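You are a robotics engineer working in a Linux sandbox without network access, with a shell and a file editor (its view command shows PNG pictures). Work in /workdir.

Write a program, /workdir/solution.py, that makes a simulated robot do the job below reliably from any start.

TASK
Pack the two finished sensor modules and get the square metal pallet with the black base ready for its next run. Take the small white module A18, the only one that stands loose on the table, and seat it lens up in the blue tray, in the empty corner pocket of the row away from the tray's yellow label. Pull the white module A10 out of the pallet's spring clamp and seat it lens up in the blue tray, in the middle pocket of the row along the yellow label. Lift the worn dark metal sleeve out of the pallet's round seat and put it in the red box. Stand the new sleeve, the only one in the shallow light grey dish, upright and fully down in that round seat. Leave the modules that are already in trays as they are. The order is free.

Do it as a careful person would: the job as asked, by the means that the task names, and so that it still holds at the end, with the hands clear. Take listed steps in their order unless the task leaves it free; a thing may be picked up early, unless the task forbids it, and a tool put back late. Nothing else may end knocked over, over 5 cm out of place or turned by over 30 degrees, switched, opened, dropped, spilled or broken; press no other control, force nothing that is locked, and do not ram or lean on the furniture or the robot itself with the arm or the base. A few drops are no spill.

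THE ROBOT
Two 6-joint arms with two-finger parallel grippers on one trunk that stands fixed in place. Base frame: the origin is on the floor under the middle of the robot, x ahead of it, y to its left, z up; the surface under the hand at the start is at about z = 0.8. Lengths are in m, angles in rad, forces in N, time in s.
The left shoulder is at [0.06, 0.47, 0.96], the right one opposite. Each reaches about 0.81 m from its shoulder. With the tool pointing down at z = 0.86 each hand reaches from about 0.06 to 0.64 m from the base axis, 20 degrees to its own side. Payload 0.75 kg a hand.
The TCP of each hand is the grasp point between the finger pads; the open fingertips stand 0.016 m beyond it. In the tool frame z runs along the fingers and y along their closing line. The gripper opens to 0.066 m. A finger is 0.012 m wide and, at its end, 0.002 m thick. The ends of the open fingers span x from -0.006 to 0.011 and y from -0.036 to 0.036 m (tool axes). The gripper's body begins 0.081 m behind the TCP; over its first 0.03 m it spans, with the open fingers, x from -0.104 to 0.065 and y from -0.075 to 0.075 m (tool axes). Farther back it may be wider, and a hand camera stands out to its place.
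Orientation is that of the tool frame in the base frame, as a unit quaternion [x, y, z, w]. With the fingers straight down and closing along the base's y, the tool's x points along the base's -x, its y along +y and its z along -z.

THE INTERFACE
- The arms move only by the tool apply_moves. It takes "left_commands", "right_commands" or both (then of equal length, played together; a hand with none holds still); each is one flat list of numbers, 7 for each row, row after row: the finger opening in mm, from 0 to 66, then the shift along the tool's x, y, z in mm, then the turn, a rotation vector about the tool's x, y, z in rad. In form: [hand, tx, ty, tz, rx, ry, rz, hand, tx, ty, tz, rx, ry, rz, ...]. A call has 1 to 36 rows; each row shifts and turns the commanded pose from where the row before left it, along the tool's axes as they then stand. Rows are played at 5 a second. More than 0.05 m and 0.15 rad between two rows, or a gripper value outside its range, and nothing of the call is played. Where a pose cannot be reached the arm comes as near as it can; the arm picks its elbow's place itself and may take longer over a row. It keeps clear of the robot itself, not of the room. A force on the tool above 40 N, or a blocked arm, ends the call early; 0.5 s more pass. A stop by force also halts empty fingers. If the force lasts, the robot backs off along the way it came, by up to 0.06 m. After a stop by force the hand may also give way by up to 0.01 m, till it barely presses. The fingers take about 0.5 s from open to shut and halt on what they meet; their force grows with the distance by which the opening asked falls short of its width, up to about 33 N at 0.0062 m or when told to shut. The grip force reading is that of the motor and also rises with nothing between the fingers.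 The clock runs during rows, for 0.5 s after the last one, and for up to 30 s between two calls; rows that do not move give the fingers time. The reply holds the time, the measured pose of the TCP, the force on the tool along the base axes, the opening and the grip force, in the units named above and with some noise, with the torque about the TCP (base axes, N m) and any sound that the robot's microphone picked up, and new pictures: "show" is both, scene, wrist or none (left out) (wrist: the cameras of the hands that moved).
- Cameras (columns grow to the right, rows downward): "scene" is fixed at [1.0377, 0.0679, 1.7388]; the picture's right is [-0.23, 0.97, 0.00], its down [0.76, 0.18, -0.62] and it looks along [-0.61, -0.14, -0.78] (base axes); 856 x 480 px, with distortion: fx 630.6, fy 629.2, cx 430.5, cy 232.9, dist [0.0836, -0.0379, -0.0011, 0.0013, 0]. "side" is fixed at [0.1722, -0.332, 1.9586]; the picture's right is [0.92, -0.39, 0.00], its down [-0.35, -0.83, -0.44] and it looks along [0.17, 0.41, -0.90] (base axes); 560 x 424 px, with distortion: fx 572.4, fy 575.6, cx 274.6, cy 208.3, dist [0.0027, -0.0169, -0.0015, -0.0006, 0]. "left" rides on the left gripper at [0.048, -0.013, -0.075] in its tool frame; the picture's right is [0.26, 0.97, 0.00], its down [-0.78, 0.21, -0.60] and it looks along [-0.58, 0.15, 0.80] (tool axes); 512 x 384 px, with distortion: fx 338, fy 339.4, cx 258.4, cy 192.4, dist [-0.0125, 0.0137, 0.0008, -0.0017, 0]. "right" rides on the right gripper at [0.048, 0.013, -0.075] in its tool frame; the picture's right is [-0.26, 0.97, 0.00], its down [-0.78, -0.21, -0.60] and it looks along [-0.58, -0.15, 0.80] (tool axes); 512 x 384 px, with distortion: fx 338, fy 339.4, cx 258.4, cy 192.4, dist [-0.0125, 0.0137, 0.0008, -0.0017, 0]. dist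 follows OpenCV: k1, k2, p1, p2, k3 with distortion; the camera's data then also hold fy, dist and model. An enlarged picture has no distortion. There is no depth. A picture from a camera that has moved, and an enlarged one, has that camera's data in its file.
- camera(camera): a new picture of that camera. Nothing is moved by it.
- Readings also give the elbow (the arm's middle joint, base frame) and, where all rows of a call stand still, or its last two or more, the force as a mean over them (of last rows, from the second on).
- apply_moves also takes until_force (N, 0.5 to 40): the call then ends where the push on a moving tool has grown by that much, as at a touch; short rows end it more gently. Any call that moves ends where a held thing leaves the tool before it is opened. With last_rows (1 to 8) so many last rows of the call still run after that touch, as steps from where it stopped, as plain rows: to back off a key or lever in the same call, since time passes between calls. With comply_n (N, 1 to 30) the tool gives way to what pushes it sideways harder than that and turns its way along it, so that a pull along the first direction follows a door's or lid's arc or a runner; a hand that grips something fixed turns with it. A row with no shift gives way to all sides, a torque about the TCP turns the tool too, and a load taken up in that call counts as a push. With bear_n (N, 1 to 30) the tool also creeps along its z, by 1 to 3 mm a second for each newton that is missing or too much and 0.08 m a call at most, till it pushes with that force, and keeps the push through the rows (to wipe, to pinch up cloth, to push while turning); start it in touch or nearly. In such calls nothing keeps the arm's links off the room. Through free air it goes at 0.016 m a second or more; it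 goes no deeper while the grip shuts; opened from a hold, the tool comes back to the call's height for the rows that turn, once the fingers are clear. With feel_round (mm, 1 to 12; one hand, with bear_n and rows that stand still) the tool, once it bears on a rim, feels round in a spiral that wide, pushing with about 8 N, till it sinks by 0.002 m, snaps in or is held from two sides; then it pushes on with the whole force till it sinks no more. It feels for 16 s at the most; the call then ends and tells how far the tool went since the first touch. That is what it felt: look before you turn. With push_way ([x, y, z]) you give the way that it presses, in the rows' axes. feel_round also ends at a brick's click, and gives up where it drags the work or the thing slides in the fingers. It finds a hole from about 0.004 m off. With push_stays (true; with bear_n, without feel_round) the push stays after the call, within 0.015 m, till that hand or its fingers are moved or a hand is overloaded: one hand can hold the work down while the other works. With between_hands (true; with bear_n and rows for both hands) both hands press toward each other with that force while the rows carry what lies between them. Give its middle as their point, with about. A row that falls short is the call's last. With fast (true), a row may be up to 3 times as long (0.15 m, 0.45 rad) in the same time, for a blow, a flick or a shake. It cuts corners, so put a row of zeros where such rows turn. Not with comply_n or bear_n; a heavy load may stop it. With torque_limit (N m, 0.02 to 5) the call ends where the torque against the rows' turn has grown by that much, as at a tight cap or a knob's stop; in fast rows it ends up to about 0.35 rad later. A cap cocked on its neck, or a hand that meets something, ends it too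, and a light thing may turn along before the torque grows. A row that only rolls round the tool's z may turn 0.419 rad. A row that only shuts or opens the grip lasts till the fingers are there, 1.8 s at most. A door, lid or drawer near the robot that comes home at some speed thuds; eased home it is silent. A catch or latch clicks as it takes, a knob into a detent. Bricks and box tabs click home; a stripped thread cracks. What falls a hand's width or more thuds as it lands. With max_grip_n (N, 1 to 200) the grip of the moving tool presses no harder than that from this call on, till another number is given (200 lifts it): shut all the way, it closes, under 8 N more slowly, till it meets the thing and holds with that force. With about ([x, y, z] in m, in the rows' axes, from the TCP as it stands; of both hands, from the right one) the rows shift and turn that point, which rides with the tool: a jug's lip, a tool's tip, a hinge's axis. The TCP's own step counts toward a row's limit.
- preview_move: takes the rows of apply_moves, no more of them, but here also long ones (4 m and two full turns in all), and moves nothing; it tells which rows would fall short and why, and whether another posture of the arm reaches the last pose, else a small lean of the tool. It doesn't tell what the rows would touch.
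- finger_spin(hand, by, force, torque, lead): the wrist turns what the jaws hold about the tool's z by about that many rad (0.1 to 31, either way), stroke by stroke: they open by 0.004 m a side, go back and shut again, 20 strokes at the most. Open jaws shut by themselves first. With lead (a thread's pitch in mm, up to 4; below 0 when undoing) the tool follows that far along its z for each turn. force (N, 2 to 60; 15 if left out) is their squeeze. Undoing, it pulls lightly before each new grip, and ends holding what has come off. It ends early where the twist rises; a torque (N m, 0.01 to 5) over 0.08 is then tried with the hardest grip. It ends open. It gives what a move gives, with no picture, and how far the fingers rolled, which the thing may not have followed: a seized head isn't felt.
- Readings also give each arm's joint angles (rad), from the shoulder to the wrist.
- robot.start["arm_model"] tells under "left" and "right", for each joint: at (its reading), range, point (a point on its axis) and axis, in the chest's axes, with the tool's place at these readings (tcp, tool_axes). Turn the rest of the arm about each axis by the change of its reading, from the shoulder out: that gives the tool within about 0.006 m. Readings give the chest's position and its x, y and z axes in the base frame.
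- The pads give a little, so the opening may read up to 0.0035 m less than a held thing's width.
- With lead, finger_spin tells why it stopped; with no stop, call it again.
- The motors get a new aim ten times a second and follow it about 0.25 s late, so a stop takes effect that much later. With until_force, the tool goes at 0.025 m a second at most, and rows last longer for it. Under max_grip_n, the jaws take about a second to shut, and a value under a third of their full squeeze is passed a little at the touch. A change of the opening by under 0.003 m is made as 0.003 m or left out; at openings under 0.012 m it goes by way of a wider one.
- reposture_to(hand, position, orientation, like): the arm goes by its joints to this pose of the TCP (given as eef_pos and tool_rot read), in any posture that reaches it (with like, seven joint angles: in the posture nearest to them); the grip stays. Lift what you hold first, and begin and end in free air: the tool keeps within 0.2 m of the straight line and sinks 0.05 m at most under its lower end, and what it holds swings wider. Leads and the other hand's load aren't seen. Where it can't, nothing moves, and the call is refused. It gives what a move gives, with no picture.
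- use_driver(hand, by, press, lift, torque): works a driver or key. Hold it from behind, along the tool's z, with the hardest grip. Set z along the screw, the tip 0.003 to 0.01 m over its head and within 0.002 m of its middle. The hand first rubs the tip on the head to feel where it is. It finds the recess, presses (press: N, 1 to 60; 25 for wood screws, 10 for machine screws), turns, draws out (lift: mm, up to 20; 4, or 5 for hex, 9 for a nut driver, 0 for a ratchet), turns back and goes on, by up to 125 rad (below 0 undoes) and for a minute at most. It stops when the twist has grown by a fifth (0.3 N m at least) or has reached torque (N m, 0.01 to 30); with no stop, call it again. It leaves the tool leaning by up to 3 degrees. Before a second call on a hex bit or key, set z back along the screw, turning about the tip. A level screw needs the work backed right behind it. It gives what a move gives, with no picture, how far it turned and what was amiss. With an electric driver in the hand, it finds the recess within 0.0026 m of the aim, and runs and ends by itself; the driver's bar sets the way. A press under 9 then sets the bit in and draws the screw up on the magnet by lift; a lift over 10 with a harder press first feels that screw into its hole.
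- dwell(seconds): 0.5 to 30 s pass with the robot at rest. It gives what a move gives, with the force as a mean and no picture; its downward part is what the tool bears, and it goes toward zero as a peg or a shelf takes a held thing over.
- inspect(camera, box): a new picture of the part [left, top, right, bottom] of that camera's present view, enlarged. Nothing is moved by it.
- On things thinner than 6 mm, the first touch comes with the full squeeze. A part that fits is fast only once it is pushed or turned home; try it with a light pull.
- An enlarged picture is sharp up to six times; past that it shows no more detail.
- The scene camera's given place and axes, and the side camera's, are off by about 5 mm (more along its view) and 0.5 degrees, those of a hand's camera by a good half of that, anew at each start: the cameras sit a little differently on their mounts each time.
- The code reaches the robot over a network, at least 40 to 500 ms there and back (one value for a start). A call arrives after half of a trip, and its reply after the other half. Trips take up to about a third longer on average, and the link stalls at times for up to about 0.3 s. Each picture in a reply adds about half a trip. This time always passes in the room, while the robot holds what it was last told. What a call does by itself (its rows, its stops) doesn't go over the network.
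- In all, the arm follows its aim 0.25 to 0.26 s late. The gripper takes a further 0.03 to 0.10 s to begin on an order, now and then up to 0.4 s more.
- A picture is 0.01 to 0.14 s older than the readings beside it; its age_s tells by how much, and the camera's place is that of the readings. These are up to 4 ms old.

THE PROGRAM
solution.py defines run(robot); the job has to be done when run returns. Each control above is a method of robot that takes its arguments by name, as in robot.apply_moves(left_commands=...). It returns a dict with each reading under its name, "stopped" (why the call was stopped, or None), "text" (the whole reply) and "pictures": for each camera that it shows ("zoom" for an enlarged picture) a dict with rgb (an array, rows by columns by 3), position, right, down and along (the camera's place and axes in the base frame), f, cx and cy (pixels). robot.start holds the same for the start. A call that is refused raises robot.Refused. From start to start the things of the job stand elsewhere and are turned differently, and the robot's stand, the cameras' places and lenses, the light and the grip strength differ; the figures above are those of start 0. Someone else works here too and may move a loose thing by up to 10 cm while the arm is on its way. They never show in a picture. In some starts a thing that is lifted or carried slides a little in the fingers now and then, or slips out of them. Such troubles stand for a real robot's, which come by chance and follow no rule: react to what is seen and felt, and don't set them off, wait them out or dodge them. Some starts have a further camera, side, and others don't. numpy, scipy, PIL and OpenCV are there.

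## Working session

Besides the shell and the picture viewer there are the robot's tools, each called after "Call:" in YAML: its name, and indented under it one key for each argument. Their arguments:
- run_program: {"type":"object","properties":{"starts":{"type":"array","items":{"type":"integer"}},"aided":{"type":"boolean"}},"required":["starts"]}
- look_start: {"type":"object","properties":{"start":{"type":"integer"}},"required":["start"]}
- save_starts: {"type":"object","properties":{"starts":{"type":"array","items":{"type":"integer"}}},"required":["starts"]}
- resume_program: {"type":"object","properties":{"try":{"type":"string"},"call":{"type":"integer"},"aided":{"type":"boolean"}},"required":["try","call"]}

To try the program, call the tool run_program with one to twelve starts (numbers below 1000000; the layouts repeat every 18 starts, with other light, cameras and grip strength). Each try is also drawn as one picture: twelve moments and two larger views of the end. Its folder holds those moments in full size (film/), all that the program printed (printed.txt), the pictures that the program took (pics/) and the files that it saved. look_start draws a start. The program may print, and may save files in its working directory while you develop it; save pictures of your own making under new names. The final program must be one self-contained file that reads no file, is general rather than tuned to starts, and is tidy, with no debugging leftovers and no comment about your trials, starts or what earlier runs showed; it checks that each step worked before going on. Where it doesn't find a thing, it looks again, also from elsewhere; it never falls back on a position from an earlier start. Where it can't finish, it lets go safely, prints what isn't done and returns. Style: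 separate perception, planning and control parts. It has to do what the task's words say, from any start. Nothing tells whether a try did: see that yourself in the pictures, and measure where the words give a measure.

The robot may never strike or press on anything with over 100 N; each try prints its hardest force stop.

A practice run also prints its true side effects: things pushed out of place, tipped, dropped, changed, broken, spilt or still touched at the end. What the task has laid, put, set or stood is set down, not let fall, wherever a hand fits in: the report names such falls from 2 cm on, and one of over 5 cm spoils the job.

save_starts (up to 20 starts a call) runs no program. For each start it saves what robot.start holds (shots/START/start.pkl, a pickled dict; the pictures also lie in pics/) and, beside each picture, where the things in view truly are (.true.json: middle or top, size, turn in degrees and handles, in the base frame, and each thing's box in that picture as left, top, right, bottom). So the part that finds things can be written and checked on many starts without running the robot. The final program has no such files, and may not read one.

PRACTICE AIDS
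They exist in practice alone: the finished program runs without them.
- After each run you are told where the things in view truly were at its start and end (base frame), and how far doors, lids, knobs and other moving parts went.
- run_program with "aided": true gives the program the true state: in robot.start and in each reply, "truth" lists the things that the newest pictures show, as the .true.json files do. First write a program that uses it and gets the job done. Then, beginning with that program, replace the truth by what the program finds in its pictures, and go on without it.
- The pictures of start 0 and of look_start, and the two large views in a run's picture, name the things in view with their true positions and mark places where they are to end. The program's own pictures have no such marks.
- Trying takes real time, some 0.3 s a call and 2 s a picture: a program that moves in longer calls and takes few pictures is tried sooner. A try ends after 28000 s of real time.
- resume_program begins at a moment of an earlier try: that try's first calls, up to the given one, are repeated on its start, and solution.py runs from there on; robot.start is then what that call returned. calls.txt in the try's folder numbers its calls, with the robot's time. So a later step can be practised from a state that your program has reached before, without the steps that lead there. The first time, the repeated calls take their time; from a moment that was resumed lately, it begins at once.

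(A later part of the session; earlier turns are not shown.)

```bash
cd /workdir && cat src/p3b_kinematics.py src/p4_perception.py
```

```text
# ======================================================================== kinematics

SIDES = ("left", "right")
SHOULDER = {"left": np.array([0.06, 0.47, 0.96]), "right": np.array([0.06, -0.47, 0.96])}
UPPER_ARM, FOREARM, HAND = np.array([0.05955, 0, 0.3]), 0.3, 0.1998
STRAIGHT_ELBOW = math.atan2(UPPER_ARM[0], UPPER_ARM[2])
LOWEST = np.array([-3.05, -1.81, STRAIGHT_ELBOW + 0.15, -3.05, 0.15, -3.05])
HIGHEST = np.array([3.05, 1.22, 3.1, 3.05, 2.19, 3.05])
POINTING_DOWN = np.diag([-1.0, 1.0, -1.0])


def turned(axis, angles):
    return Rotation.from_rotvec(np.reshape(angles, (-1, 1)) * axis).as_matrix().reshape(np.shape(angles) + (3, 3))


def links(side, q):
    """Poses of upper arm, forearm and tool for joint angles of any array shape."""
    q = np.moveaxis(np.asarray(q, float), -1, 0)
    frames = np.tile(np.eye(4), (3,) + q[0].shape + (1, 1))
    upper = turned(EZ, q[0]) @ turned(EY, q[1])
    fore = upper @ turned(EY, q[2])
    tool = fore @ turned(EZ, q[3]) @ turned(EY, q[4]) @ turned(EZ, q[5])
    elbow = SHOULDER[side] + upper @ UPPER_ARM
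    frames[..., :3, :3] = upper, fore, tool
    frames[0, ..., :3, 3], frames[1, ..., :3, 3] = SHOULDER[side], elbow
    frames[2, ..., :3, 3] = elbow + FOREARM * fore[..., 2] + HAND * tool[..., 2]
    return frames


def forward(side, q):
    return links(side, q)[2]


def jacobian(side, q):
    """How the tool moves, in its own axes, with each joint."""
    T = forward(side, q)
    return np.array([difference(T, moved) for moved in forward(side, q + 1e-4 * np.eye(6))]).T / 1e-4


def joints_for(side, T):
    """Joint angles, elbow up, for tool poses of any array shape; out of reach, the elbow is straight."""
    x, y, z = np.moveaxis(T[..., :3, 3] - HAND * T[..., :3, 2] - SHOULDER[side], -1, 0)
    upper = np.linalg.norm(UPPER_ARM)
    bend = np.arccos(np.clip((x * x + y * y + z * z - upper ** 2 - FOREARM ** 2) / (2 * upper * FOREARM), -1, 1))
    waist, elbow = np.arctan2(y, x), bend + STRAIGHT_ELBOW
    shoulder = (np.arctan2(np.hypot(x, y), z) - STRAIGHT_ELBOW
                - np.arctan2(FOREARM * np.sin(bend), upper + FOREARM * np.cos(bend)))
    M = np.swapaxes(turned(EZ, waist) @ turned(EY, shoulder + elbow), -1, -2) @ T[..., :3, :3]
    return np.stack([waist, shoulder, elbow, np.arctan2(M[..., 1, 2], M[..., 0, 2]),
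                     np.arccos(np.clip(M[..., 2, 2], -1, 1)), np.arctan2(M[..., 2, 1], -M[..., 2, 0])], axis=-1)


def within_limits(q, margin=0.0):
    return ((q >= LOWEST + margin) & (q <= HIGHEST - margin)).all(axis=-1)


def read_joints(side, reply):
    """The six joint angles of a reply, made finer by the reading of the tool's place."""
    q = np.array(reply[side + "_joint angles"], float)[[0, 1, 3, 4, 5, 6]]
    q *= (-1, 1, 1, -1, 1, -1) if side == "left" else 1
    T = forward(side, q)
    J = T[:3, :3] @ jacobian(side, q)[:3]
    miss = np.array(reply[side + "_eef_pos"]) - T[:3, 3]
    return q + J.T @ np.linalg.solve(J @ J.T + 0.02 * np.eye(3), miss)


# ======================================================================== perception

class View:
    """A picture with its camera. Other bodies that stand in the way go into `screens`."""

    def __init__(self, picture, camera=None):
        self.camera = camera
        self.rgb = np.asarray(picture["rgb"])
        axes = np.array([picture["right"], picture["down"], picture["along"]], float).T
        u, _, vt = np.linalg.svd(axes)
        self.pose = pose(picture["position"], u @ vt)
        self.focal = np.array([picture["f"], picture.get("fy", picture["f"])], float)
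        self.centre = np.array([picture["cx"], picture["cy"]], float) - 0.5
        self.lens = np.array(picture.get("dist", np.zeros(5)), float)
        self.size = np.array(self.rgb.shape[1::-1])
        self.tones = np.log(self.rgb.astype(np.float32) + 20)
        self.screens = []
        self._slopes = {}

    def project(self, points):
        """Pixels of points, and their depths."""
        local = (np.asarray(points, float) - self.pose[:3, 3]) @ self.pose[:3, :3]
        depth = local[..., 2]
        x, y = np.clip(np.moveaxis(local[..., :2], -1, 0) / np.maximum(depth, 1e-4), -5, 5)
        k1, k2, p1, p2, k3 = self.lens
        r2 = np.minimum(x * x + y * y, 1.3)
        radial = 1 + r2 * (k1 + r2 * (k2 + r2 * k3))
        bent = np.stack([x * radial + 2 * p1 * x * y + p2 * (r2 + 2 * x * x),
                         y * radial + 2 * p2 * x * y + p1 * (r2 + 2 * y * y)], axis=-1)
        return bent * self.focal + self.centre, depth

    def on_level(self, pixels, z):
        """Where the lines of sight through these pixels meet the level z."""
        matrix = np.array([[self.focal[0], 0, self.centre[0]], [0, self.focal[1], self.centre[1]], [0, 0, 1]])
        flat = cv2.undistortPoints(np.asarray(pixels, float).reshape(-1, 1, 2), matrix, self.lens)[:, 0]
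        rays = np.c_[flat, np.ones(len(flat))] @ self.pose[:3, :3].T
        eye = self.pose[:3, 3]
        return eye + rays * ((z - eye[2]) / np.minimum(rays[:, 2], -0.05))[:, None]

    def inside(self, pixels, margin=2):
        return ((pixels >= margin) & (pixels <= self.size - 1 - margin)).all(axis=-1)

    def screened(self, points):
        hidden = np.zeros(len(points), bool)
        for solid in self.screens:
            hidden |= solid.hides(self.pose[:3, 3], points, 0.4 * MM)
        return hidden

    def slopes(self, blur):
        """Steps of the tones along the columns and the rows, for edges of this width."""
        if blur not in self._slopes:
            soft = cv2.GaussianBlur(self.tones, (0, 0), blur)
            gain = 2.5 * math.hypot(blur, 1.0) / 8
            self._slopes[blur] = (cv2.Sobel(soft, cv2.CV_32F, 1, 0) * gain,
                                  cv2.Sobel(soft, cv2.CV_32F, 0, 1) * gain)
        return self._slopes[blur]


def sample(image, pixels):
    """The image's values at pixels of any array shape."""
    flat = pixels.reshape(-1, 2).astype(np.float32)
    padded = np.vstack([flat, np.zeros((-len(flat) % 512, 2), np.float32)]).reshape(-1, 512, 2)
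    values = cv2.remap(image, padded, None, cv2.INTER_LINEAR, borderMode=cv2.BORDER_CONSTANT)
    return values.reshape(padded.shape[0] * 512, -1)[:len(flat)].reshape(pixels.shape[:-1] + (-1,))


def thinned(items, most):
    return items[np.linspace(0, len(items) - 1, most).astype(int)] if len(items) > most else items


class Outline:
    """The edge points of a shape that a view shows, with the shape at a given pose."""

    def __init__(self, view, shape, T, most=700, blur=1.0, clipped=True):
        eye = apply(inverse(T), view.pose[:3, 3])
        rows = shape.edges_from(eye)
        sight = unit(eye - rows[:, :3])
        keep = np.abs((sight * rows[:, 3:6]).sum(axis=1)) < 0.93
        keep &= (sight * rows[:, 6:9]).sum(axis=1) * rows[:, 12] >= 0.08 * np.abs(rows[:, 12])
        pixels, depth = view.project(apply(T, rows[:, :3]))
        widths = rows[:, 13] * np.abs((np.cross(rows[:, 3:6], rows[:, 6:9]) * sight).sum(axis=1))
        keep = np.flatnonzero(keep & (widths * view.focal[0] > 2 * blur * depth))
        keep = thinned(keep, 3 * most)
        for solid in shape.solids:
            keep = keep[~solid.hides(eye, rows[keep, :3] + 0.3 * MM * sight[keep], -0.15 * MM)]
        whole = max(len(keep), 1)
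        if clipped:
            keep = keep[(depth[keep] > 0.03) & view.inside(pixels[keep], 3)]
            keep = keep[~view.screened(apply(T, rows[keep, :3]))]
        rows, self.share = rows[thinned(keep, most)], len(keep) / whole
        self.view, self.rows, self.tones = view, rows, rows[:, 9:12]
        self.place(T)

    def __len__(self):
        return len(self.rows)

    def place(self, T):
        self.points = apply(T, self.rows[:, :3])
        self.pixels, self.depth = self.view.project(self.points)
        along, outward = (self.view.project(apply(T, self.rows[:, :3] + 1e-4 * self.rows[:, k:k + 3]))[0]
                          - self.pixels for k in (3, 6))
        normals = unit(along[:, ::-1] * (1, -1))
        self.normals = normals * np.where((normals * outward).sum(axis=1) < 0, -1, 1)[:, None]

    def steps(self, pixels, blur):
        """Step of the tones across each edge point (points, trials, 2), and how large it is along."""
        gx, gy = (sample(image, pixels) for image in self.view.slopes(blur))
        nx, ny = self.normals.T[:, :, None, None].astype(np.float32)
        across, along = gx * nx + gy * ny, gx * ny - gy * nx
        signed = -(across * self.tones[:, None].astype(np.float32)).sum(axis=2)
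        across = np.where(self.tones.any(axis=1)[:, None], signed, np.linalg.norm(across, axis=2))
        return across, np.linalg.norm(along, axis=2)

    def likeness(self, pixels, blur):
        """From about -1 to 1: how well the picture shows each edge point at each trial pixel."""
        across, along = self.steps(pixels, blur)
        return (across - along) / (np.abs(across) + along + 0.15)

    def matches(self, reach, blur=0.8):
        """For each point, how far out along its normal the picture's edge lies, and a weight."""
        offsets = np.arange(-math.ceil(2.5 * reach) - 1, math.ceil(2.5 * reach) + 1.01, 0.5)
        across, along = self.steps(self.pixels[:, None] + offsets[:, None] * self.normals[:, None], blur)
        before, here, after = across[:, :-2], across[:, 1:-1], across[:, 2:]
        peak = (here > before) & (here >= after) & (here > 0.04)
        found = offsets[1:-1] + 0.25 * (after - before) / np.maximum(2 * here - before - after, 1e-6)
        clear = np.clip((here - along[:, 1:-1]) / (np.abs(here) + 0.15), 0, 1)
        weight = np.where(peak, clear ** 2 * np.exp(-0.5 * np.minimum((found / reach) ** 2, 60)), 0)
        total = weight.sum(axis=1)
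        return (weight * np.where(peak, found, 0)).sum(axis=1) / (total + 1e-9), total / (total + 0.15)

    def gradients(self, T):
        """How each point moves along its normal, in pixels, with a small motion of the shape."""
        view = self.view
        local = apply(inverse(view.pose), self.points)
        depth = np.maximum(local[:, 2], 0.02)
        pull = self.normals * view.focal / depth[:, None]
        pull = np.c_[pull, -(pull * local[:, :2]).sum(axis=1) / depth]
        pull = pull @ view.pose[:3, :3].T @ T[:3, :3]
        return np.c_[pull, np.cross(self.rows[:, :3], pull)]


class Fit:
    """A pose with its covariance; how well, how many and what share of the edge points are seen there."""

    def __init__(self, T, covariance, score=0.0, count=0, share=0.0):
        self.pose, self.covariance, self.score, self.count, self.share = T, covariance, score, count, share

    @property
    def evidence(self):
        return self.score * math.sqrt(self.share)


def refine(view, shape, prior, start=None, reach=4.0):
    """Pulls the shape's edges onto the picture's, weighed against the prior."""
    T = prior.pose if start is None else start
    belief = np.linalg.inv(prior.covariance)
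    information = belief
    for width in np.geomspace(reach, 0.9, 4):
        outline = Outline(view, shape, T)
        if len(outline) < 12:
            return Fit(prior.pose, prior.covariance)
        noise = np.hypot(1.2, 0.4 * MM * view.focal[0] / outline.depth)
        for _ in range(3):
            offsets, weights = outline.matches(width)
            J = outline.gradients(T)
            weighted = J.T * (weights / noise ** 2)
            information = belief + weighted @ J
            T = T @ twist(np.linalg.solve(information, weighted @ offsets - belief @ difference(prior.pose, T)))
            outline.place(T)
    score = outline.likeness(outline.pixels[:, None], 1.0).mean()
    return Fit(T, np.linalg.inv(information), float(score), len(outline), outline.share)


def as_seen(view, shape, T):
    """The edges of a shape at T that the view shows clearly, each put exactly where it is shown."""
    outline = Outline(view, shape, T)
    for reach in (1.2, 0.7, 0.5):
        offsets, _ = outline.matches(reach)
        shifts = outline.normals * (offsets * outline.depth / view.focal[0])[:, None]
        outline.rows[:, :3] += shifts @ view.pose[:3, :2].T @ T[:3, :3]
        outline.place(T)
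    seen = Shape(shape.spacing)
    seen.rows = outline.rows[outline.likeness(outline.pixels[:, None], 1.0)[:, 0] > 0.3]
    seen.rows[:, 12] = 0
    return seen


def best_shifts(view, shape, T, reach, blur, count=1):
    """Slides the shape's outline over the picture; the best (likeness, pose) pairs."""
    outline = Outline(view, shape, T, most=160, blur=blur)
    if len(outline) < 12:
        return []
    line = np.arange(-math.ceil(reach / blur), math.ceil(reach / blur) + 1) * blur
    shifts = np.stack(np.meshgrid(line, line), axis=-1)
    scores = outline.likeness(outline.pixels[:, None] + shifts.reshape(1, -1, 2), blur).mean(axis=0)
    scores = scores.reshape(shifts.shape[:2])
    peaks = np.argwhere(scores >= cv2.dilate(scores, np.ones((3, 3))))
    peaks = peaks[np.argsort(-scores[tuple(peaks.T)])[:count]]
    scale = outline.depth.mean() / view.focal
    return [(scores[i, j], shifted(T, view.pose[:3, :2] @ (shifts[i, j] * scale))) for i, j in peaks]


def locate(view, shape, prior):
    """The best fit of a shape within the reach of the prior."""
    T, C = prior.pose, prior.covariance
    outline = Outline(view, shape, T, most=60, clipped=False)
    if not len(outline) or not view.inside(outline.pixels, -150).any():
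        return Fit(T, C)
    J = outline.gradients(T)[view.inside(outline.pixels, -150)]
    doubt = min(math.sqrt(np.percentile(((J @ C) * J).sum(axis=1), 80)), 50)
    starts, blur = [T], 1.0
    if doubt > 1.5:
        size = np.ptp(np.clip(outline.pixels, 0, view.size), axis=0).max() / 2
        blur = float(np.clip(round(min(doubt / 2, size / 12), 0), 1, 3))
        centre = outline.rows[:, :3].mean(axis=0)
        variances, axes = np.linalg.eigh(C[3:, 3:])
        found = best_shifts(view, shape, T, 3 * doubt, blur, 2)
        for variance, axis in zip(variances[1:], axes.T[1:]):
            step = 2.5 * blur / max(size, 10)
            for angle in np.arange(step, min(2.2 * math.sqrt(variance), 8.5 * step), step):
                for turn in (angle * axis, -angle * axis):
                    about_centre = pose(centre) @ pose(rotation=rot(turn)) @ pose(-centre)
                    found += best_shifts(view, shape, T @ about_centre, 3 * doubt, blur)
        starts += [start for _, start in sorted(found, key=lambda pair: -pair[0])[:3]]
    belief = np.linalg.inv(C)

    def merit(fit):
        step = difference(T, fit.pose)
        return fit.evidence - 0.002 * step @ belief @ step

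    return max((refine(view, shape, prior, start, 2 * blur) for start in starts), key=merit)


def overhead(view, xs, ys, z, cell):
    """The view redrawn as if the camera looked straight down, and which of its pixels are real."""
    eye = view.pose[:3, 3]
    x, y = np.meshgrid(np.arange(*xs, cell), np.arange(*ys, cell), indexing="ij")
    pixels, depth = view.project(np.stack([x, y, np.full_like(x, z)], axis=-1))
    shrink = cell * view.focal[0] / max(np.median(depth), 0.1)
    soft = cv2.GaussianBlur(view.rgb, (0, 0), 0.4 * shrink) if shrink > 1.2 else view.rgb
    picture = {"rgb": cv2.remap(soft, pixels.astype(np.float32), None, cv2.INTER_LINEAR),
               "position": eye, "right": EY, "down": EX, "along": -EZ, "f": (eye[2] - z) / cell,
               "cx": (eye[1] - ys[0]) / cell + 0.5, "cy": (eye[0] - xs[0]) / cell + 0.5}
    real = (view.inside(pixels) & (depth > 0.03)).astype(np.uint8)
    return View(picture), cv2.erode(real, np.ones((7, 7), np.uint8)).astype(np.float32)


def sweep(view, kind, stance, xs, ys, count):
    """Tries a thing at every place and turn within an area; the likeliest poses, best first."""
    cell = float(np.clip(kind.radius / 28, 0.9 * MM, 3 * MM))
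    rim = kind.radius + 0.02 + kind.middle[2]
    z = TABLE + apply(stance, kind.middle)[2]
    flat, real = overhead(view, (xs[0] - rim, xs[1] + rim), (ys[0] - rim, ys[1] + rim), z, cell)
    gx, gy = flat.slopes(1.1)
    pad = int(rim / cell)
    maps = {}

    def likeness_map(sector, tone):
        if (sector, tone) not in maps:
            nx, ny = math.cos(sector * math.pi / 8), math.sin(sector * math.pi / 8)
            across, along = gx * nx + gy * ny, np.linalg.norm(gx * ny - gy * nx, axis=2)
            across = -(across @ np.float32(tone)) if any(tone) else np.linalg.norm(across, axis=2)
            maps[sector, tone] = np.pad(real * (across - along) / (np.abs(across) + along + 0.15), pad)
        return maps[sector, tone]

    tile = 0.35 * (view.pose[2, 3] - z)
    period = 2 * math.pi if lean(stance) > DEG else kind.period
    turns = np.arange(0, period, 3 * cell / max(kind.radius, 0.012)) if period else [0.0]
    found = []
    borders = [np.linspace(*span, math.ceil((span[1] - span[0]) / tile) + 1) for span in (xs, ys)]
    for (x0, x1), (y0, y1) in itertools.product(*(zip(line, line[1:]) for line in borders)):
        rows, columns = (math.ceil(span / 2 / cell) for span in (x1 - x0, y1 - y0))
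        for turn in turns:
            T = standing((x0 + x1) / 2, (y0 + y1) / 2, turn) @ stance
            outline = Outline(flat, kind.shape, T, most=110, clipped=False)
            sectors = np.round(np.arctan2(*outline.normals.T[::-1]) * 8 / math.pi).astype(int) % 16
            total = np.zeros((2 * rows + 1, 2 * columns + 1), np.float32)
            for (u, v), sector, tone in zip(np.round(outline.pixels).astype(int) + pad, sectors, outline.tones):
                part = likeness_map(sector, tuple(tone))[max(v - rows, 0):v + rows + 1,
                                                         max(u - columns, 0):u + columns + 1]
                if part.shape == total.shape:
                    total += part
            peaks = np.argwhere(total >= cv2.dilate(total, np.ones((9, 9))))
            for i, j in peaks[np.argsort(-total[tuple(peaks.T)])[:count]]:
                found.append((total[i, j] / max(len(outline), 40),
                              shifted(T, ((i - rows) * cell, (j - columns) * cell, 0))))
    best = []
    for score, T in sorted(found, key=lambda pair: -pair[0]):
        near = [other for other in best if np.linalg.norm(other[:3, 3] - T[:3, 3]) < 0.6 * kind.radius]
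        if len(near) < 3 and all(np.linalg.norm(difference(other, T)[3:]) > 25 * DEG for other in near):
            best.append(T)
        if len(best) == count:
            break
    return best


def search(view, kind, xs, ys, stance=np.eye(4), count=8):
    """Fits of a thing that has this stance on the table anywhere within an area, the best first."""
    flips = np.arange(0, kind.period, kind.sought.period) if kind.period else [0]
    starts = [T @ standing(0, 0, flip, 0) for T in sweep(view, kind.sought, stance, xs, ys, count) for flip in flips]
    fits = [refine(view, kind.shape, Fit(T, resting(T, 0.01, 6 * DEG, 0.004, 0.5 * DEG)), reach=2.5) for T in starts]
    return sorted(fits, key=lambda fit: -fit.evidence)


def has_colours(view, shape, T):
    return all(np.percentile(sample(view.tones, view.project(apply(T, points))[0]) @ hue, 65) > 0.3
               for points, hue in shape.patches)


def bare_table(view):
    """Mask of the pixels that show the table and nothing on it."""
    gx, gy = view.slopes(1.0)
    smooth = ~cv2.dilate(np.uint8((gx * gx + gy * gy).sum(axis=2) > 0.17 ** 2), np.ones((3, 3))).astype(bool)
    tones = cv2.GaussianBlur(view.tones, (0, 0), 1.5)
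    grid = np.stack(np.meshgrid(np.arange(0.3, 0.7, 0.01), np.arange(-0.4, 0.5, 0.01), TABLE), axis=-1)
    pixels, depth = view.project(grid.reshape(-1, 3))
    u, v = pixels[view.inside(pixels)].astype(int).T
    if smooth[v, u].sum() < 50:
        return np.zeros(smooth.shape, np.uint8)
    change = tones - np.median(tones[v, u][smooth[v, u]], axis=0)
    level = change.mean(axis=2)
    smooth &= (level > -0.6) & (np.linalg.norm(change - level[..., None], axis=2) < 0.13)
    _, labels, stats, _ = cv2.connectedComponentsWithStats(np.uint8(smooth), connectivity=4)
    wide = stats[:, cv2.CC_STAT_AREA] * (np.median(depth) / view.focal[0]) ** 2 > 0.07 ** 2
    bare = cv2.dilate(np.uint8(wide[labels] & smooth), np.ones((5, 5)))
    return cv2.morphologyEx(bare, cv2.MORPH_CLOSE, np.ones((5, 5)))


def covered(view, solids):
    """Mask of the pixels that these bodies cover."""
    mask = np.zeros(view.rgb.shape[:2], np.uint8)
    for solid in solids:
        pixels, depth = view.project(solid.corners)
        if depth.min() > 0.005:
            cv2.fillConvexPoly(mask, cv2.convexHull(np.round(pixels).astype(np.int32)), 1)
    return mask


def bare_around(view, bare, places):
    """For each place, the share of a ring round it that shows bare table, of what no screen hides."""
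    angles = np.arange(24) * math.pi / 12
    ring = np.asarray(places)[:, None, :2] + 0.036 * np.c_[np.cos(angles), np.sin(angles)]
    pixels, _ = view.project(np.dstack([ring, np.full(ring.shape[:2], TABLE)]))
    open_ = view.inside(pixels) & (sample(np.float32(covered(view, view.screens)), pixels)[..., 0] < 0.5)
    return (sample(np.float32(bare), pixels)[..., 0] * open_).sum(axis=1) / (open_.sum(axis=1) + 3)


def dark_spots(view, xs, ys):
    """Places and strengths of small dark things, such as a lens or a sleeve, that no screen explains."""
    cell = 1.5 * MM
    flat, real = overhead(view, xs, ys, TABLE + 0.014, cell)
    level = cv2.GaussianBlur(flat.tones.mean(axis=2), (0, 0), 1.8)
    depth = cv2.morphologyEx(level, cv2.MORPH_BLACKHAT, np.ones((17, 17)))
    depth *= real * (1 - covered(flat, view.screens))
    peaks = np.argwhere((depth >= cv2.dilate(depth, np.ones((21, 21)))) & (depth > 0.2))
    return peaks * cell + (xs[0], ys[0]), depth[tuple(peaks.T)]


class Clutter:
    """A map of the table: where it was seen bare, and how high unknown things may stand on it."""

    CELL, CORNER, CELLS, TALLEST = 0.01, np.array([0.15, -0.7]), (75, 140), 0.09

    def __init__(self):
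        self.places = self.CORNER + (np.moveaxis(np.indices(self.CELLS), 0, -1) + 0.5) * self.CELL
        self.bare = np.zeros(self.CELLS, bool)
        self.bound = np.full(self.CELLS, self.TALLEST, np.float32)
        self.suspect = np.zeros(self.CELLS, bool)
        self.heights = np.zeros(self.CELLS, np.float32)

    def add(self, view, known_solids):
        bare = np.float32(bare_table(view))
        known = np.float32(cv2.dilate(covered(view, view.screens + known_solids), np.ones((17, 17))))
        filled = np.ones(self.CELLS, bool)
        for height in np.arange(0, self.TALLEST, 0.01):
            pixels, _ = view.project(np.dstack([self.places, np.full(self.CELLS, TABLE + height)]))
            empty, explained = (sample(mask, pixels)[..., 0] > 0.5 for mask in (bare, known))
            if height == 0:
                self.bare |= empty & ~explained
                self.suspect |= view.inside(pixels) & ~empty & ~explained
            self.bound[filled & empty] = np.minimum(self.bound[filled & empty], height)
            filled &= ~empty
        heights = cv2.morphologyEx(self.bound * self.suspect, cv2.MORPH_OPEN, np.ones((2, 2)), anchor=(0, 0))
        self.heights = cv2.dilate(heights, np.ones((3, 3)))

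    def least_seen(self, points):
        """The points, those with the least bare table in sight round them first."""
        return points[np.argsort(self.at(cv2.blur(np.float32(self.bare), (21, 21)), points))]

    def at(self, layer, points):
        cells = np.clip(((points[..., :2] - self.CORNER) / self.CELL).astype(int), 0, np.array(self.CELLS) - 1)
        return layer[cells[..., 0], cells[..., 1]]
```

```bash
cd /workdir && cat src/p5_world.py
```

```text
class Belief:
    """A Kalman filter over named poses and vectors.

    `ties` are dicts {name: matrix}, which give some error as a sum over the errors of the named values.
    """

    def __init__(self):
        self.values, self.spans, self.covariance = {}, {}, np.zeros((0, 0))

    def __getitem__(self, name):
        return self.values[name]

    def _matrix(self, ties, rows):
        H = np.zeros((rows, len(self.covariance)))
        for name, matrix in ties.items():
            H[:, self.spans[name]] = matrix
        return H

    def set(self, name, value, covariance, ties=None):
        size = len(covariance)
        if name not in self.spans:
            self.spans[name] = slice(len(self.covariance), len(self.covariance) + size)
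            self.covariance = np.pad(self.covariance, (0, size))
        span, H = self.spans[name], self._matrix(ties or {}, size)
        shared = H @ self.covariance
        self.covariance[span], self.covariance[:, span] = shared, shared.T
        self.covariance[span, span] = shared @ H.T + covariance
        self.values[name] = value

    def loosen(self, covariance, effects):
        """Allows for an unseen change, which moves each named value by its matrix in `effects`."""
        G = self._matrix({name: matrix.T for name, matrix in effects.items()}, len(covariance)).T
        self.covariance += G @ covariance @ G.T

    def covariance_of(self, ties):
        H = self._matrix(ties, 6)
        return H @ self.covariance @ H.T

    def learn(self, ties, before, step, after):
        """Takes in that the tied error, so far of covariance `before`, is `step` with covariance `after`."""
        gain = self.covariance @ self._matrix(ties, 6).T @ np.linalg.inv(before)
        self.covariance -= gain @ (before - after) @ gain.T
        self.covariance = (self.covariance + self.covariance.T) / 2
        change = gain @ step
        for name, value in self.values.items():
            part = change[self.spans[name]]
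            self.values[name] = value @ twist(part) if value.ndim == 2 else value + part


def resting(T, shift, turn, sink=0.2 * MM, lean=0.15 * DEG):
    """Covariance, in a thing's axes, of its pose on a level surface."""
    A = adjoint(pose(rotation=T[:3, :3].T))
    return A @ spread((shift, shift, sink), (lean, lean, turn)) @ A.T


class Hand:
    """What is known of one arm: its last reading, its camera's mount and what it holds."""

    def __init__(self, side, start):
        self.side = side
        self.joints, self.opening = read_joints(side, start), start[side + "_opening"]
        self.mount = self.given_mount = inverse(forward(side, self.joints)) @ View(start["pictures"][side]).pose
        self.mount_score = 0.2
        self.held, self.hold, self.sight = None, None, None
        self.palm = palm_solids(side)


class World:
    """Where the things and the hands truly are, as far as the pictures tell.

    The error of each arm is modelled as six joint offsets and a shift of its shoulder.
    """

    SEEN, CLEAR = 0.2, 0.3
    ARM_ERROR = np.diag(np.r_[np.array([1.0, 1.0, 1.5, 3.0, 3.0, 3.0]) * DEG, np.full(3, 4 * MM)] ** 2)

    def __init__(self, start):
        self.belief = Belief()
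        self.kinds, self.hosts, self.rests, self.lost, self.clutter = {}, {}, {}, {}, Clutter()
        self.hands = {side: Hand(side, start) for side in SIDES}
        self.given = {name: View(start["pictures"][name]).pose for name in ("scene", "side")
                      if name in start["pictures"]}
        for side in SIDES:
            self.forget(side)
        for name, T in self.given.items():
            self.belief.set(name, T, spread((5 * MM, 5 * MM, 8 * MM), 0.5 * DEG))
        for side in SIDES:
            self.calibrate(View(start["pictures"][side], side))

    def __getitem__(self, name):
        hand = self.holder(name)
        return self.tool(hand.side) @ hand.hold if hand else self.belief[name]

    def __contains__(self, name):
        return name in self.kinds

    # ---- the arms

    def frames(self, side, q=None):
        """True poses of upper arm, forearm and tool at these readings."""
        error = self.belief[side]
        return pose(error[6:]) @ links(side, (self.hands[side].joints if q is None else q) + error[:6])

    def tool(self, side, q=None):
        return self.frames(side, q)[2]

    def joints_for(self, side, T):
        """The readings at which the tool truly has these poses."""
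        error = self.belief[side]
        return joints_for(side, pose(-error[6:]) @ T) - error[:6]

    def take_reading(self, reply):
        for side, hand in self.hands.items():
            joints = read_joints(side, reply)
            way = np.abs(joints - hand.joints)
            if way.max() > 0.002:
                drift = np.r_[0.0008 + 0.01 * way + 0.003 * way[:5].max(), np.full(3, 0.0002 + 0.002 * way.max())]
                self.belief.loosen(np.diag(drift ** 2), {side: np.eye(9)})
            hand.joints, hand.opening = joints, reply[side + "_opening"]

    def forget(self, side):
        self.belief.set(side, np.zeros(9), self.ARM_ERROR)

    def distrust(self, side):
        self.belief.loosen(self.ARM_ERROR / 12, {side: np.eye(9)})

    def arm_solids(self, side):
        hand, (upper, fore, tool) = self.hands[side], self.frames(side)
        return [solid.moved(tool) for solid in hand.palm + finger_solids(hand.opening)] + [
            Solid.box((-35, 85), (-50, 50), (-60, 330)).moved(upper),
            Solid.box((-30, 30), (-45, 45), (-30, 320)).moved(fore)]

    # ---- the things

    def holder(self, name):
        return next((hand for hand in self.hands.values() if hand.held == name), None)

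    def lying_about(self):
        return [name for name in self.kinds if not self.holder(name)]

    def hulls(self, but=None):
        return [solid.moved(self[name]) for name in self.lying_about() if name != but
                for solid in self.kinds[name].hull]

    def enter(self, name, kind, T, covariance, host=None):
        """Notes a thing; one that rests on a host shares the host's error."""
        ties = {host: adjoint(inverse(T) @ self[host])} if host else None
        self.kinds[name], self.hosts[name] = kind, host
        self.belief.set(name, T, covariance, ties)
        for guest, (guest_kind, stance) in self.lost.pop(name, {}).items():
            self.enter(guest, guest_kind, T @ stance, resting(stance, 1.5 * MM, 3 * DEG), name)

    def ground(self, point):
        """The thing that would bear what stands at a point, or None for the table."""
        for host in FLOORS:
            if host in self and (np.abs(apply(inverse(self[host]), point)) < self.kinds[host].corners.max(axis=0))[:2].all():
                return host
        return None

    def note_rest(self, name):
        host = self.hosts[name]
        self.rests[name] = host, inverse(self[host]) @ self[name] if host else self[name]

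    def guests(self, host):
        return [name for name in self.lying_about() if self.hosts[name] == host]

    def unsettle(self, name, shift, turn):
        """Allows for a thing having slid and turned on its ground, with all that rests on it."""
        effects = {other: adjoint(inverse(self[other]) @ self[name]) for other in [name] + self.guests(name)}
        self.belief.loosen(resting(self[name], shift, turn), effects)

    def lose(self, name):
        """Takes a thing off the map, with what rests on it; its last pose is kept."""
        hand = self.holder(name)
        if hand:
            self.belief.values[name], hand.held = self[name], None
        else:
            self.note_rest(name)
        self.lost[name] = {guest: (self.kinds.pop(guest), inverse(self[name]) @ self[guest])
                           for guest in self.guests(name)}
        self.kinds.pop(name)

    # ---- the cameras

    def view(self, camera, picture):
        view = View(picture, camera)
        self.aim(view)
        return view

    def aim(self, view, but=None):
        """Gives the view its camera's pose as now believed, and the bodies in its way."""
        hand = self.hands.get(view.camera)
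        if hand:
            tool = self.tool(hand.side)
            view.pose = tool @ hand.mount
            view.screens = [solid.moved(tool) for solid in finger_solids(hand.opening)]
        else:
            view.pose = self.belief[view.camera]
            view.screens = [solid for side in SIDES for solid in self.arm_solids(side)]
        for name, kind in self.kinds.items():
            if name != but:
                view.screens += [solid.moved(self[name]) for solid in kind.shape.solids]

    def camera_ties(self, camera, T, q=None):
        """How the camera's error seems to move a thing at T."""
        if camera in self.given:
            return {camera: -adjoint(inverse(T) @ self.belief[camera])}
        q = self.hands[camera].joints if q is None else q
        tool = self.tool(camera, q)
        J = np.c_[jacobian(camera, q + self.belief[camera][:6]), np.vstack([tool[:3, :3].T, np.zeros((3, 3))])]
        return {camera: -adjoint(inverse(T) @ tool) @ J}

    def try_pose(self, view, kind, T, covariance, ties=None):
        """Fits a thing that may be at T, without believing it yet."""
        ties = {**self.camera_ties(view.camera, T), **(ties or {})}
        blur = spread(0.15 * MM + 0.002 * kind.radius, (1 * MM / kind.radius + 0.01) * 0.1)
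        prior = Fit(T, self.belief.covariance_of(ties) + covariance + blur)
        return prior, locate(view, kind.shape, prior), ties

    def observe(self, view, name, least=SEEN, within=np.inf):
        """Looks for a known thing near its believed pose, and learns from it; whether it is seen."""
        self.aim(view, but=name)
        prior, fit, ties = self.try_pose(view, self.kinds[name], self[name], 0, {name: np.eye(6)})
        if not self.kinds[name].period:
            fit.pose = fit.pose @ standing(0, 0, -difference(prior.pose, fit.pose)[5], 0)
        step = difference(prior.pose, fit.pose)
        if fit.score < least or fit.count < 25 or np.linalg.norm(step[:3]) > within:
            return False
        self.belief.learn(ties, prior.covariance, step, fit.covariance)
        seen = inverse(view.pose) @ fit.pose
        self.aim(view, but=name)
        if np.linalg.norm(step[:3]) > 4 * MM:
            rest = difference(inverse(view.pose) @ self[name], seen)
            self.belief.learn(ties, prior.covariance, rest, prior.covariance)
        return True

    def observe_widely(self, view, name):
        """Looks farther out for a thing, as if it had been nudged or the arm's error had changed."""
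        kept = self.belief.covariance.copy()
        self.distrust(view.camera)
        self.unsettle(name, 4 * MM, 6 * DEG)
        seen = self.observe(view, name, least=self.CLEAR, within=0.015)
        if not seen:
            self.belief.covariance = kept
        return seen

    def doubt(self, side, q, name):
        """How far off a thing may be from where the hand, at these joint readings, would expect it."""
        ties = {**self.camera_ties(side, self[name], q), name: np.eye(6)}
        return math.sqrt(np.linalg.eigvalsh(self.belief.covariance_of(ties)[:3, :3]).max())

    def in_sight(self, view, name):
        """The share of a thing's edges that the view should show."""
        self.aim(view, but=name)
        return Outline(view, self.kinds[name].shape, self[name], most=100).share

    def calibrate(self, view):
        """Finds how the camera sits on its hand, from the outlines of the empty fingers."""
        hand = self.hands[view.camera]
        view.pose, view.screens = hand.given_mount, []
        A = adjoint(view.pose)
        fit = locate(view, finger_shape(hand.opening), Fit(np.eye(4), A @ spread(3 * MM, 0.3 * DEG) @ A.T))
        if fit.score > hand.mount_score:
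            hand.mount, hand.mount_score = inverse(fit.pose) @ view.pose, fit.score
        self.aim(view)
        return fit

    def take_hold(self, view, name):
        """Notes that the hand has closed on a thing, and how that looks from its camera."""
        hand = self.hands[view.camera]
        self.aim(view, but=name)
        hand.sight = as_seen(view, self.kinds[name].shape, self[name])
        self.note_rest(name)
        hand.held, hand.hold, self.hosts[name] = name, inverse(self.tool(hand.side)) @ self[name], None

    def let_go(self, view, host, level):
        """Notes how a thing has settled as the fingers opened: upright on a level, or otherwise."""
        hand = self.hands[view.camera]
        name, T = hand.held, self[hand.held]
        self.aim(view, but=name)
        upright = standing(*T[:2, 3], yaw_of(T), level)
        settled = locate(view, hand.sight, Fit(upright, resting(upright, MM, 2 * DEG, 0.6 * MM, 0.7 * DEG)))
        askew = locate(view, hand.sight, Fit(T, spread(2.5 * MM, 7 * DEG)))
        hand.held = None
        if settled.evidence > askew.evidence - 0.15:
            T = standing(*settled.pose[:2, 3], yaw_of(settled.pose), level)
            self.enter(name, self.kinds[name], T, resting(T, 0.7 * MM, DEG), host)
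        else:
            self.enter(name, self.kinds[name], askew.pose, spread(MM, 3 * DEG), host)

    def observe_held(self, view, margin):
        """Follows the held thing where the view shows, by this margin, that it has slid or swung in the fingers."""
        hand = self.hands[view.camera]
        self.aim(view, but=hand.held)
        A = adjoint(inverse(hand.hold) @ pose(TIP))

        def fit(shifts, turns):
            covariance = spread(np.multiply(shifts, MM), np.multiply(turns, DEG))
            return locate(view, hand.sight, Fit(self[hand.held], A @ covariance @ A.T))

        still, slid = fit(0.15, 0.3), fit((3, 0.3, 3), (1, 8, 1))
        if max(still.evidence, slid.evidence) < self.CLEAR:
            slid = fit((6, 0.5, 6), (3, 20, 3))
        if slid.evidence > max(still.evidence + margin, self.CLEAR):
            hand.hold = inverse(self.tool(hand.side)) @ slid.pose
```

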